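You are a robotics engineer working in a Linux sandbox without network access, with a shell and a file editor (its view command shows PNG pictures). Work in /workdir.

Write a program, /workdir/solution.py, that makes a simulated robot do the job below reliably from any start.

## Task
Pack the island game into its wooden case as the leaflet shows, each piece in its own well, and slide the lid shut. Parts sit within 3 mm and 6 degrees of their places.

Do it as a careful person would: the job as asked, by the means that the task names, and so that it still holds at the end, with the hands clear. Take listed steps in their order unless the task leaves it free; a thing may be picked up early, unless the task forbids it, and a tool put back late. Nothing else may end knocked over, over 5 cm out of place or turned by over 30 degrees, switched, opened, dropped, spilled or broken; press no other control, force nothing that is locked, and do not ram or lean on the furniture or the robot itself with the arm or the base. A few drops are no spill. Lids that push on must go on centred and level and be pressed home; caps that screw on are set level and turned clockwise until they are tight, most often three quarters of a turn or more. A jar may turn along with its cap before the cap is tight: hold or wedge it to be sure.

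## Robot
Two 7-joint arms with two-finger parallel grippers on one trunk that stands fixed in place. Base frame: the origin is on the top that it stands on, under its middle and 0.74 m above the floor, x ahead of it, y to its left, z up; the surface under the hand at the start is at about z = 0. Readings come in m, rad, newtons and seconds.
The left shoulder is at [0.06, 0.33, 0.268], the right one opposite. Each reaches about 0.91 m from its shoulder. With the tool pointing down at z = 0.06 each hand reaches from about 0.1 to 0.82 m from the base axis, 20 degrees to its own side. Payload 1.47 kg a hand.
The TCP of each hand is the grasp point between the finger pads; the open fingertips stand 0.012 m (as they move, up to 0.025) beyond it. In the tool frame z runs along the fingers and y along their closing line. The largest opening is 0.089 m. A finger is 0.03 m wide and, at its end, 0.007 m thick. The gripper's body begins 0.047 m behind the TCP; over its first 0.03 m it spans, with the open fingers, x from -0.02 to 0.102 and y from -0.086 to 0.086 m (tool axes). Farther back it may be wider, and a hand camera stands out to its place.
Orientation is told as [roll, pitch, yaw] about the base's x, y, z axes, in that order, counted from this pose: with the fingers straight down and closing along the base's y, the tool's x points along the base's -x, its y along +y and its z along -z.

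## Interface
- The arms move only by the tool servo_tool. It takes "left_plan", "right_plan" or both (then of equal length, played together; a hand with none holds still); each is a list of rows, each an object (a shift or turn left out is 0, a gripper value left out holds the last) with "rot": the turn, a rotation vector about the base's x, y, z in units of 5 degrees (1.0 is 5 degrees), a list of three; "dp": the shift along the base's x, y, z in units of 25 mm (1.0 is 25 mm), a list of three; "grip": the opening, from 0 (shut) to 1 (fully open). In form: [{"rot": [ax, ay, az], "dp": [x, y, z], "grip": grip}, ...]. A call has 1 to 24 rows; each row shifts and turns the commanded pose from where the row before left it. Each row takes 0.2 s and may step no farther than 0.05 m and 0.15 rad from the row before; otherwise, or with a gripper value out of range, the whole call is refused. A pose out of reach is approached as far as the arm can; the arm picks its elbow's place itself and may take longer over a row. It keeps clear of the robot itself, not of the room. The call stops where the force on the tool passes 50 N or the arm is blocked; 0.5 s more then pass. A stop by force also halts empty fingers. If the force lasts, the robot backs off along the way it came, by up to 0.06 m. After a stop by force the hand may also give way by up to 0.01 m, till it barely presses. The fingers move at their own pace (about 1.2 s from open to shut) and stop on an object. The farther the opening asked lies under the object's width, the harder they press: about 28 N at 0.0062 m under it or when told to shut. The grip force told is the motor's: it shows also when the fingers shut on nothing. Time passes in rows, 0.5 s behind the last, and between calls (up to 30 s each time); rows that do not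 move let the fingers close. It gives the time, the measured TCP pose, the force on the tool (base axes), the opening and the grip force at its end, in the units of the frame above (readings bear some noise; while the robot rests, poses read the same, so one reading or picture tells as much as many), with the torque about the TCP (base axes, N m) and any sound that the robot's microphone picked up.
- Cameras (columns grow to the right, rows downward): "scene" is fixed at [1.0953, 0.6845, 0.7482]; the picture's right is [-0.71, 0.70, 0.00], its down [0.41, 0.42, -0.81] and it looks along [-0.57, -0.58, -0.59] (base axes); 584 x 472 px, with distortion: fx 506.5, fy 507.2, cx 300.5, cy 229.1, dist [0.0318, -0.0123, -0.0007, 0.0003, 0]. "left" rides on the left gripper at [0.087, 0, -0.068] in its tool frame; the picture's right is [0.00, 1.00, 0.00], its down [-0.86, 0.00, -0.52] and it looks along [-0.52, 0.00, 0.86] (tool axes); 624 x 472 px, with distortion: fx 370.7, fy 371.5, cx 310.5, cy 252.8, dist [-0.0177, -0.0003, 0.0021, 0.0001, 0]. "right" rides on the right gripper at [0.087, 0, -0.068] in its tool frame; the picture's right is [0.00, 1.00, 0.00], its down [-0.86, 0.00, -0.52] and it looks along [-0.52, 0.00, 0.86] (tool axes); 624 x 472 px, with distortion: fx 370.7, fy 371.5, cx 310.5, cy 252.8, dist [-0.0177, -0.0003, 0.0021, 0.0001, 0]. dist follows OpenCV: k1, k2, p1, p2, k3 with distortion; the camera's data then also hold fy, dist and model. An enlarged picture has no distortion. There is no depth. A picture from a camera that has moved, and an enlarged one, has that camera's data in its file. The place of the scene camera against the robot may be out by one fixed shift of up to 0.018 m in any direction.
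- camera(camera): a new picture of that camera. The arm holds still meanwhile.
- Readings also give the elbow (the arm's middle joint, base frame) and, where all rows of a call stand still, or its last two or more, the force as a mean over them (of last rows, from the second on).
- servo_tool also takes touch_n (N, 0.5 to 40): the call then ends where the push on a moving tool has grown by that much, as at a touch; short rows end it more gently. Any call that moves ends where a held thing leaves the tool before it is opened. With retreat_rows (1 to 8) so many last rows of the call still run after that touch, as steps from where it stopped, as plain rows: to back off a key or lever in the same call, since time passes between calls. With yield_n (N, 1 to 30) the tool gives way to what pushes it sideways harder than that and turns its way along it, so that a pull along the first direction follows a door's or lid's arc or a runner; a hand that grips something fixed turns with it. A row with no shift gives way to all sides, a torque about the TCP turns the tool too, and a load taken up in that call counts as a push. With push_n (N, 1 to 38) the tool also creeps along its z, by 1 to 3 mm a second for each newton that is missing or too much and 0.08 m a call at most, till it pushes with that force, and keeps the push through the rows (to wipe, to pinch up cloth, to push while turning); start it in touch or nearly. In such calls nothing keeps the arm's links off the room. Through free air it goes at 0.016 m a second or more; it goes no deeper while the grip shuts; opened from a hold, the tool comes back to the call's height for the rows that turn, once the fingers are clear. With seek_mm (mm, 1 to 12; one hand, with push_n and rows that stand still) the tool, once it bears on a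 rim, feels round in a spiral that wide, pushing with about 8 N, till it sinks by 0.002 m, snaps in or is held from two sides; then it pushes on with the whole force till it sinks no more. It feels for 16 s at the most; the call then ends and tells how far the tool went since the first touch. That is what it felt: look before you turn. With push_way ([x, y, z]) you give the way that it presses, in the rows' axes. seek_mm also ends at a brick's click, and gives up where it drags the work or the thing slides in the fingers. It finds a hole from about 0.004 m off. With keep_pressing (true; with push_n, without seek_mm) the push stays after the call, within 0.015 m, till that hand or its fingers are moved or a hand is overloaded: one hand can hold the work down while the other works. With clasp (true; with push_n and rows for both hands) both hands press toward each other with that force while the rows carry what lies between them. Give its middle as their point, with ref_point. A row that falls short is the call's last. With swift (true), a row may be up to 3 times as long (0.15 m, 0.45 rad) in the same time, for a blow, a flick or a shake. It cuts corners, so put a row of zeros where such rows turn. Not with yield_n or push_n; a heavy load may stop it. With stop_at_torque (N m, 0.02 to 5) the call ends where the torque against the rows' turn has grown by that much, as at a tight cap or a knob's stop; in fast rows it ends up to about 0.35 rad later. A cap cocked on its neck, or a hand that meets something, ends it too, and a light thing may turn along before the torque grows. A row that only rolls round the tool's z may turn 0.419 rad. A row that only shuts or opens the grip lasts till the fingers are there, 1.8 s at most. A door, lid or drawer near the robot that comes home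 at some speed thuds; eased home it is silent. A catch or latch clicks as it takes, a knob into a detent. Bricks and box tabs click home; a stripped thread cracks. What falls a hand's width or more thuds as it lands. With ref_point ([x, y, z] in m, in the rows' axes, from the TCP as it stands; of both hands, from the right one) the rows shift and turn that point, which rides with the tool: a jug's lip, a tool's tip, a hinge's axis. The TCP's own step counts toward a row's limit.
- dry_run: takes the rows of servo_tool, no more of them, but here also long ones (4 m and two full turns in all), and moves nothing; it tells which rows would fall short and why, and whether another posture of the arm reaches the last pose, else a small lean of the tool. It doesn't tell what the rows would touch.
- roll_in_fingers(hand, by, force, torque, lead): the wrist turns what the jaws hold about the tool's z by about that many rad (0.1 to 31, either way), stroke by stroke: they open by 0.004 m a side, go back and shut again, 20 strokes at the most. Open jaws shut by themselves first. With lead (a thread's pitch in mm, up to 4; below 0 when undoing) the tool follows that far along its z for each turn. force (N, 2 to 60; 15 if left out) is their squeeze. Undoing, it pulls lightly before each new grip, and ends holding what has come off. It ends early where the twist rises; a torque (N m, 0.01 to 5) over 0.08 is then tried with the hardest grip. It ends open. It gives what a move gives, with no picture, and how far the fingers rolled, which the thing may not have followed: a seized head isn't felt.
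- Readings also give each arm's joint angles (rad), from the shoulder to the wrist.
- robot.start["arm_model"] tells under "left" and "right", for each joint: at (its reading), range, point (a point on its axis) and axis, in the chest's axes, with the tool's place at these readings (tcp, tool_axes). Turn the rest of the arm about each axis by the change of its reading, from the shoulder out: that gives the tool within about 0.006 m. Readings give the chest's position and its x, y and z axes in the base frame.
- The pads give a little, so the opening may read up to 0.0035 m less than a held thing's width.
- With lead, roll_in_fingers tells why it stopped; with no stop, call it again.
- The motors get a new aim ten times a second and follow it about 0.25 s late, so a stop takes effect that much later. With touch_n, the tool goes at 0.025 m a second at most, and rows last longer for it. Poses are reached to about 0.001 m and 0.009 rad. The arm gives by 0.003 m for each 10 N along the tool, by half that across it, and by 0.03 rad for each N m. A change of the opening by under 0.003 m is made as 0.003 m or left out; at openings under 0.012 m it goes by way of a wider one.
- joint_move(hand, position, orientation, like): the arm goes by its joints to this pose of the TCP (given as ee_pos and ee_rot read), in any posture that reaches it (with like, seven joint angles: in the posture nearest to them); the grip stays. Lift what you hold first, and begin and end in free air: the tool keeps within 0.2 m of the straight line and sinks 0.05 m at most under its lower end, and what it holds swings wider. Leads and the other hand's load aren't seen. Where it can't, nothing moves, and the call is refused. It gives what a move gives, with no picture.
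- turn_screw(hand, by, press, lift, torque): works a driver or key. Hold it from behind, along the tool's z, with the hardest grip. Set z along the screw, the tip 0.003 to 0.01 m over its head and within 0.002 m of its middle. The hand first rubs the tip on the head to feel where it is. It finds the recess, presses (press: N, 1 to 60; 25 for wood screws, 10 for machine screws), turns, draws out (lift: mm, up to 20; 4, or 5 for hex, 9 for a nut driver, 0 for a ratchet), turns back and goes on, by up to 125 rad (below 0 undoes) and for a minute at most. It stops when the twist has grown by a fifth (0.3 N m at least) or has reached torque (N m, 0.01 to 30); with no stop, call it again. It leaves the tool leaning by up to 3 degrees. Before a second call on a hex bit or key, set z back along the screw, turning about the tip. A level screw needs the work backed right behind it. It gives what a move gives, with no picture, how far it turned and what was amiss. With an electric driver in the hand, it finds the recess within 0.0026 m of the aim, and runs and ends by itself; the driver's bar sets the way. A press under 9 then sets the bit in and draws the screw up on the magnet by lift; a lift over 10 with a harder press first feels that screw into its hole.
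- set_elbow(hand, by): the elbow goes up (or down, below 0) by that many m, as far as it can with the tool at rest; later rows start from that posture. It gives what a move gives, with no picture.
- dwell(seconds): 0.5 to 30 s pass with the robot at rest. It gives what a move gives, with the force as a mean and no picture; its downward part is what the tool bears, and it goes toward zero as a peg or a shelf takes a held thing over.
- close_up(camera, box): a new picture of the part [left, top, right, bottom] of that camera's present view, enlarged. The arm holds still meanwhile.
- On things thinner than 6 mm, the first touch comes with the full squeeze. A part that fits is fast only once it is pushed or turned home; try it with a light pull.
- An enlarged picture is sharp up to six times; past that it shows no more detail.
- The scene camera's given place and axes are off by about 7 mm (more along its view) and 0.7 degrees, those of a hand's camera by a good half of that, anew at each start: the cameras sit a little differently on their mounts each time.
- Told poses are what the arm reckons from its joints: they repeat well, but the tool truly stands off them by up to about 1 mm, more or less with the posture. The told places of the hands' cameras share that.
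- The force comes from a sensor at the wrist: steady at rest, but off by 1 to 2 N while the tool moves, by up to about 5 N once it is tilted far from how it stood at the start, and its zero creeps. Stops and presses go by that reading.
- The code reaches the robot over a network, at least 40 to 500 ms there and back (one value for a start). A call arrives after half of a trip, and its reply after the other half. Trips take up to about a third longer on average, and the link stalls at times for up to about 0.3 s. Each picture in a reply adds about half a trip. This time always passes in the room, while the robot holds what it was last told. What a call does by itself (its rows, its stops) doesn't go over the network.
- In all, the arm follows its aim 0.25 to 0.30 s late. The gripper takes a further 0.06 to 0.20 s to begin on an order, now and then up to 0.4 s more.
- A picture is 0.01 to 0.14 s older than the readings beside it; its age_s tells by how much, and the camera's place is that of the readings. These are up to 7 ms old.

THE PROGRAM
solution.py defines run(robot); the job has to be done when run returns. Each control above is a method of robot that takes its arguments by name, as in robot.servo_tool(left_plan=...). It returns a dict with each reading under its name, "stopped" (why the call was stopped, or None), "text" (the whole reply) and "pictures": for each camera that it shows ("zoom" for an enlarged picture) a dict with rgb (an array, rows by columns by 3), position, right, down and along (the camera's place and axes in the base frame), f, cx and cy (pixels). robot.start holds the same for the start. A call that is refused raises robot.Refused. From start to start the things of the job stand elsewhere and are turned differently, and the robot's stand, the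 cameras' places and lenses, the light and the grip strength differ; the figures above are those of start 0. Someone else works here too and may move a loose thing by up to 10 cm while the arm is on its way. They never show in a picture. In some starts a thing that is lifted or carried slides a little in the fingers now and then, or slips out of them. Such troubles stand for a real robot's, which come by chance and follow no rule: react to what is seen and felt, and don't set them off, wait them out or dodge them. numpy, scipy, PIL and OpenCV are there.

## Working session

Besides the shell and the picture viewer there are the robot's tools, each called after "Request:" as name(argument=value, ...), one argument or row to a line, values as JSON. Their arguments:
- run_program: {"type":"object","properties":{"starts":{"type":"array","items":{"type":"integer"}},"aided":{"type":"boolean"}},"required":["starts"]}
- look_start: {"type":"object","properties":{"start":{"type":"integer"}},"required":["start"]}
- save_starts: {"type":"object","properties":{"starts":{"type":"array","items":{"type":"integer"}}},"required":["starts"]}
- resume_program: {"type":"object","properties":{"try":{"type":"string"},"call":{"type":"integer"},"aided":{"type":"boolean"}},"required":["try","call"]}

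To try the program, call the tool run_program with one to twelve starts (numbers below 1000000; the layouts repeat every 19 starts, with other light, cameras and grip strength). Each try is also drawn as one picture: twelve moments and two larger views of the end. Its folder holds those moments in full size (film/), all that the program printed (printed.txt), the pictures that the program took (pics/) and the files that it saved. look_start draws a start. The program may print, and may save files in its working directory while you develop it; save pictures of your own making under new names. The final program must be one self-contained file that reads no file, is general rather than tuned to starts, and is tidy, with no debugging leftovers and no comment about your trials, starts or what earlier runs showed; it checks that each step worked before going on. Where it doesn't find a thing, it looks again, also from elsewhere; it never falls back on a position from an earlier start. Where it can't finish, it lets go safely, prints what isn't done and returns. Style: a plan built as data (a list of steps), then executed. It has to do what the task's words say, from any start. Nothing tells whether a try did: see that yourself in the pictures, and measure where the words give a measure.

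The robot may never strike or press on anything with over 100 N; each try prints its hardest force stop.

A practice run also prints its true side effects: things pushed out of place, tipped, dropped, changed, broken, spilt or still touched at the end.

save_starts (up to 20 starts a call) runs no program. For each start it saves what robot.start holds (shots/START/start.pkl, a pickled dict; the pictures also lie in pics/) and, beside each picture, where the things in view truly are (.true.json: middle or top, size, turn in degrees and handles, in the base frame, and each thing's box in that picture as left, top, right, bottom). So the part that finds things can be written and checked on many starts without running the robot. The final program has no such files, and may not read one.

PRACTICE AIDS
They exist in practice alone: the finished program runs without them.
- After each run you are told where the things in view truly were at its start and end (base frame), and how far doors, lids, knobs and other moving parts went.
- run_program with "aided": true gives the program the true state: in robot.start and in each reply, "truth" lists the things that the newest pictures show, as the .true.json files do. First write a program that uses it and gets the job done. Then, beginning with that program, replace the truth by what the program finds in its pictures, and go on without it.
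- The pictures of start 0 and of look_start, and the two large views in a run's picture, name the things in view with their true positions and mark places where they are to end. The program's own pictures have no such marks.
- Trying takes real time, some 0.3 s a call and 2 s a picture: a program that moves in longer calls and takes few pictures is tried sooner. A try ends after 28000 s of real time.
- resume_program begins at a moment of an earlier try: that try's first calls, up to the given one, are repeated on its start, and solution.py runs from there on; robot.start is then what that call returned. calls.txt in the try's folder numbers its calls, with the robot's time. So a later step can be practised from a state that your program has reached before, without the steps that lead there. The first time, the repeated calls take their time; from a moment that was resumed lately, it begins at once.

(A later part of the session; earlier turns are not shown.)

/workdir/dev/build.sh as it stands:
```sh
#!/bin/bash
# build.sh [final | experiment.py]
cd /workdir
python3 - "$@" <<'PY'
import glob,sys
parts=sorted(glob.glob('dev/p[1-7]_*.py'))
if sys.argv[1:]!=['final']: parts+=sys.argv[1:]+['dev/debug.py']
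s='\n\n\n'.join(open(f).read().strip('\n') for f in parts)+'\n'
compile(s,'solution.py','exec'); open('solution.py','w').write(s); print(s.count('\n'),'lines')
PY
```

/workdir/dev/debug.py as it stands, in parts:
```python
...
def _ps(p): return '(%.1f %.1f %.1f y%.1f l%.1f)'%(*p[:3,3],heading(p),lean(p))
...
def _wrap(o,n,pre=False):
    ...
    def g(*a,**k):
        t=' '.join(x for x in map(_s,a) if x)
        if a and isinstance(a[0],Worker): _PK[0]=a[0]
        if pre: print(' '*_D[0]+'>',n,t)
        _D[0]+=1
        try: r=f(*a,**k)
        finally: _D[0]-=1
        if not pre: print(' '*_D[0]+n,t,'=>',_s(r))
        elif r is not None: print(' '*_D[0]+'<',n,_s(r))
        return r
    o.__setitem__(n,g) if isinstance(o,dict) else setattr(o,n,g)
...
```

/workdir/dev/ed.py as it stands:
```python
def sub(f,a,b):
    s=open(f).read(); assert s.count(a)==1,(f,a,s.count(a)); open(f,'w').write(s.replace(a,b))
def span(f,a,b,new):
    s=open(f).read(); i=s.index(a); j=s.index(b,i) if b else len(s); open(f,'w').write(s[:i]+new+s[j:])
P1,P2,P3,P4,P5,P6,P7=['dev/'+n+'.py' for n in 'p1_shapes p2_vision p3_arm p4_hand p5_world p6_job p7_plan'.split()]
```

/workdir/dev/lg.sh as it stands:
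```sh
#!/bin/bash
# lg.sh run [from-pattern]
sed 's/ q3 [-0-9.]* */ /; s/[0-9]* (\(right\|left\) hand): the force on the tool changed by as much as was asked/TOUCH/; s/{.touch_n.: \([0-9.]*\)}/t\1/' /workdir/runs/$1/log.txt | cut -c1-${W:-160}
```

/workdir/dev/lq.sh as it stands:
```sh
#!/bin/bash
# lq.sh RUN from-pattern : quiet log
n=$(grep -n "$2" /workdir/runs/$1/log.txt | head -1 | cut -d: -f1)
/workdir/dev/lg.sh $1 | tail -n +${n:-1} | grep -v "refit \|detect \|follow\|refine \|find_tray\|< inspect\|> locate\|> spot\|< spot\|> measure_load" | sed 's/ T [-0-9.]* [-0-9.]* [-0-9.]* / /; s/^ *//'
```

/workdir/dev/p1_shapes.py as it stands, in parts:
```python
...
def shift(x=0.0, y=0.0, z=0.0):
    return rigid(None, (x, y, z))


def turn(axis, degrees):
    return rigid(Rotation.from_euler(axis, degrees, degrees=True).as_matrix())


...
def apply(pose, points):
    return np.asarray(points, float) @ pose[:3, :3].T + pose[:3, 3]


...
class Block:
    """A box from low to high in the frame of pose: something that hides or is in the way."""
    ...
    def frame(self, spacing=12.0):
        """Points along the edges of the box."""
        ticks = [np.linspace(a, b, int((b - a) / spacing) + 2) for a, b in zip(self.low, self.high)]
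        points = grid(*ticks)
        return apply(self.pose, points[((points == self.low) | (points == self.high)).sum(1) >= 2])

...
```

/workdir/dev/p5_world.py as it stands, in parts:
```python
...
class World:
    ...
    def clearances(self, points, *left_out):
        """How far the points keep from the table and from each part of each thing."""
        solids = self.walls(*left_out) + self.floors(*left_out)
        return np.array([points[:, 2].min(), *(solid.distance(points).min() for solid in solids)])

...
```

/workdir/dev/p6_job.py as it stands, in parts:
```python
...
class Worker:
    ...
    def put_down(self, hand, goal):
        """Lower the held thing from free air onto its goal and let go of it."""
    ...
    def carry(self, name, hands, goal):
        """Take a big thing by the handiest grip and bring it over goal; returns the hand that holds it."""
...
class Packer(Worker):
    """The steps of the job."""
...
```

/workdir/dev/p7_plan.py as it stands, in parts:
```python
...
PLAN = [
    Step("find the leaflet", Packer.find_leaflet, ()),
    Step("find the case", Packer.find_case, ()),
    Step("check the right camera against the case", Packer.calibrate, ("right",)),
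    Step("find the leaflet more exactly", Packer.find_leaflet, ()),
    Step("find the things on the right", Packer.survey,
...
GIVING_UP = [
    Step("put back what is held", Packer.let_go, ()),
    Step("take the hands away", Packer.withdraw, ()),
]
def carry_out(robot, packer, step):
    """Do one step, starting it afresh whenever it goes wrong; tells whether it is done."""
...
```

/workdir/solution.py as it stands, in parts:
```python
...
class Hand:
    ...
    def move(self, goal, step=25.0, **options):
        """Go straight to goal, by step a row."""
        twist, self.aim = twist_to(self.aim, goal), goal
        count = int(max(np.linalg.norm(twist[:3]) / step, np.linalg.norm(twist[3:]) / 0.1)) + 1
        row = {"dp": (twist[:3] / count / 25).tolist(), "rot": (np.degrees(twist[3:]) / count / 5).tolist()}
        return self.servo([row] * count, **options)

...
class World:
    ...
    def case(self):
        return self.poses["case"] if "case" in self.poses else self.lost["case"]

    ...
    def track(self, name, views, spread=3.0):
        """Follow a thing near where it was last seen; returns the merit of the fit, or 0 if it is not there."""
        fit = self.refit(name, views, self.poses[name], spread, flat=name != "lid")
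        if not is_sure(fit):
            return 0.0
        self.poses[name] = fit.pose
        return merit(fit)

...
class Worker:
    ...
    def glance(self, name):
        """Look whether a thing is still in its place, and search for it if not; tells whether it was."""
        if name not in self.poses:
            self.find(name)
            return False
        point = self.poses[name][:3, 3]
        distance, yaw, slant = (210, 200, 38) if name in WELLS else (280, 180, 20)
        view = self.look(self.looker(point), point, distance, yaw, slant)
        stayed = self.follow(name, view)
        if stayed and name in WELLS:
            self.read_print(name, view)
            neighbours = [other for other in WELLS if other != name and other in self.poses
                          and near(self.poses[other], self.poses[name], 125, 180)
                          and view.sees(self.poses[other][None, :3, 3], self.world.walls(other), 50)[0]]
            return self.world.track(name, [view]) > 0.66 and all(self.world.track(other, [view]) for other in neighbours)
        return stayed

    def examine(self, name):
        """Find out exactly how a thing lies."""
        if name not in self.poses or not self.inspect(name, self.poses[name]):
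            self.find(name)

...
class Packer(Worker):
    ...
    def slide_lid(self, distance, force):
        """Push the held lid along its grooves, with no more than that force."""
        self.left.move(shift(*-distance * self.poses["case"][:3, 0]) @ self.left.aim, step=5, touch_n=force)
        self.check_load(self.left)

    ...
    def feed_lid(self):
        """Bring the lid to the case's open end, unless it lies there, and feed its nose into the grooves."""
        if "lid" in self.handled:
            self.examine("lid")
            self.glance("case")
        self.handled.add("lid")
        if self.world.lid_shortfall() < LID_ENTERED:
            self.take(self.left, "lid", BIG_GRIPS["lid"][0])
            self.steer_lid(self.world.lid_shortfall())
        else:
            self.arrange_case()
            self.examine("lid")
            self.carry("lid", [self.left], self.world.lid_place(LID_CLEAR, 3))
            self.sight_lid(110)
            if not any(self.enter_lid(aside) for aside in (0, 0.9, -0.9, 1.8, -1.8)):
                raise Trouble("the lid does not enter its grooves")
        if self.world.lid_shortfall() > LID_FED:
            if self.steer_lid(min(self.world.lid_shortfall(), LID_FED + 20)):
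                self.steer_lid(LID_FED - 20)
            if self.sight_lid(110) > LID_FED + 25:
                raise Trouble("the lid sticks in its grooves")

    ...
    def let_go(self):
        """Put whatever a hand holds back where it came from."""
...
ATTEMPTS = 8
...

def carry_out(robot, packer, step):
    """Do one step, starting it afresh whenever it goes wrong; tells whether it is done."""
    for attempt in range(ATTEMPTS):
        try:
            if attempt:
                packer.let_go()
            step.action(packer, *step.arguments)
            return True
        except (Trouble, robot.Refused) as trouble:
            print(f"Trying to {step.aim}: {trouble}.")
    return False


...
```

Request:
resume_program(
  try="025_start53",
  call=699,
)

```text
start 53: the program ran to its end; ended at 1433 s after 130 calls; force stops 0; side effects: none; picture: runs/026_start53/film.png
truly, at the start (base frame, m): game case middle [0.548, 0.044, 0.032], turned -142.0 degrees; player box middle [0.414, -0.233, 0.023], turned 90.0 degrees; player box middle [0.414, -0.363, 0.023], turned 90.0 degrees; player box middle [0.414, -0.168, 0.023], turned 90.0 degrees; player box middle [0.414, -0.298, 0.023], turned 90.0 degrees; card deck middle [0.499, -0.208, 0.027], turned 90.0 degrees; card deck middle [0.499, -0.323, 0.027], turned 90.0 degrees; sand timer middle [0.584, -0.33, 0.017], turned -180.0 degrees; game die middle [0.584, -0.233, 0.015], turned 90.0 degrees; game die middle [0.608, 0.384, 0.015], turned 94.0 degrees; coin pot middle [0.614, 0.304, 0.022], turned 94.0 degrees; lighthouse pawn middle [0.584, -0.168, 0.026], turned 90.0 degrees; sliding lid middle [0.463, 0.401, 0.028], turned 106.0 degrees; island game tray middle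 [0.499, -0.263, 0.008], turned 90.0 degrees; island game leaflet middle [0.199, 0.019, 0.133], turned 95.0 degrees; island game tray middle [0.509, 0.377, 0.009], turned 94.0 degrees
truly, at the end (base frame, m): game case middle [0.48, 0.013, 0.032], turned 90.0 degrees; sliding lid middle [0.48, 0.017, 0.064], turned 90.0 degrees; island game tray middle [0.509, 0.377, 0.009], turned 94.0 degrees; green shorts middle [0.286, -0.562, 0.036], its own corners (two of the hem, then the upper outer ends) [[0.246, -0.61, 0.005], [0.356, -0.59, 0.005], [0.373, -0.613, 0.03], [0.243, -0.653, 0.009]], the middle of its top edge [0.371, -0.57, 0.049], 19% lying open; island game tray middle [0.499, -0.263, 0.008], turned 90.0 degrees; clothes basket middle [0.295, -0.56, 0.043], turned 90.0 degrees
 cpu 77
```

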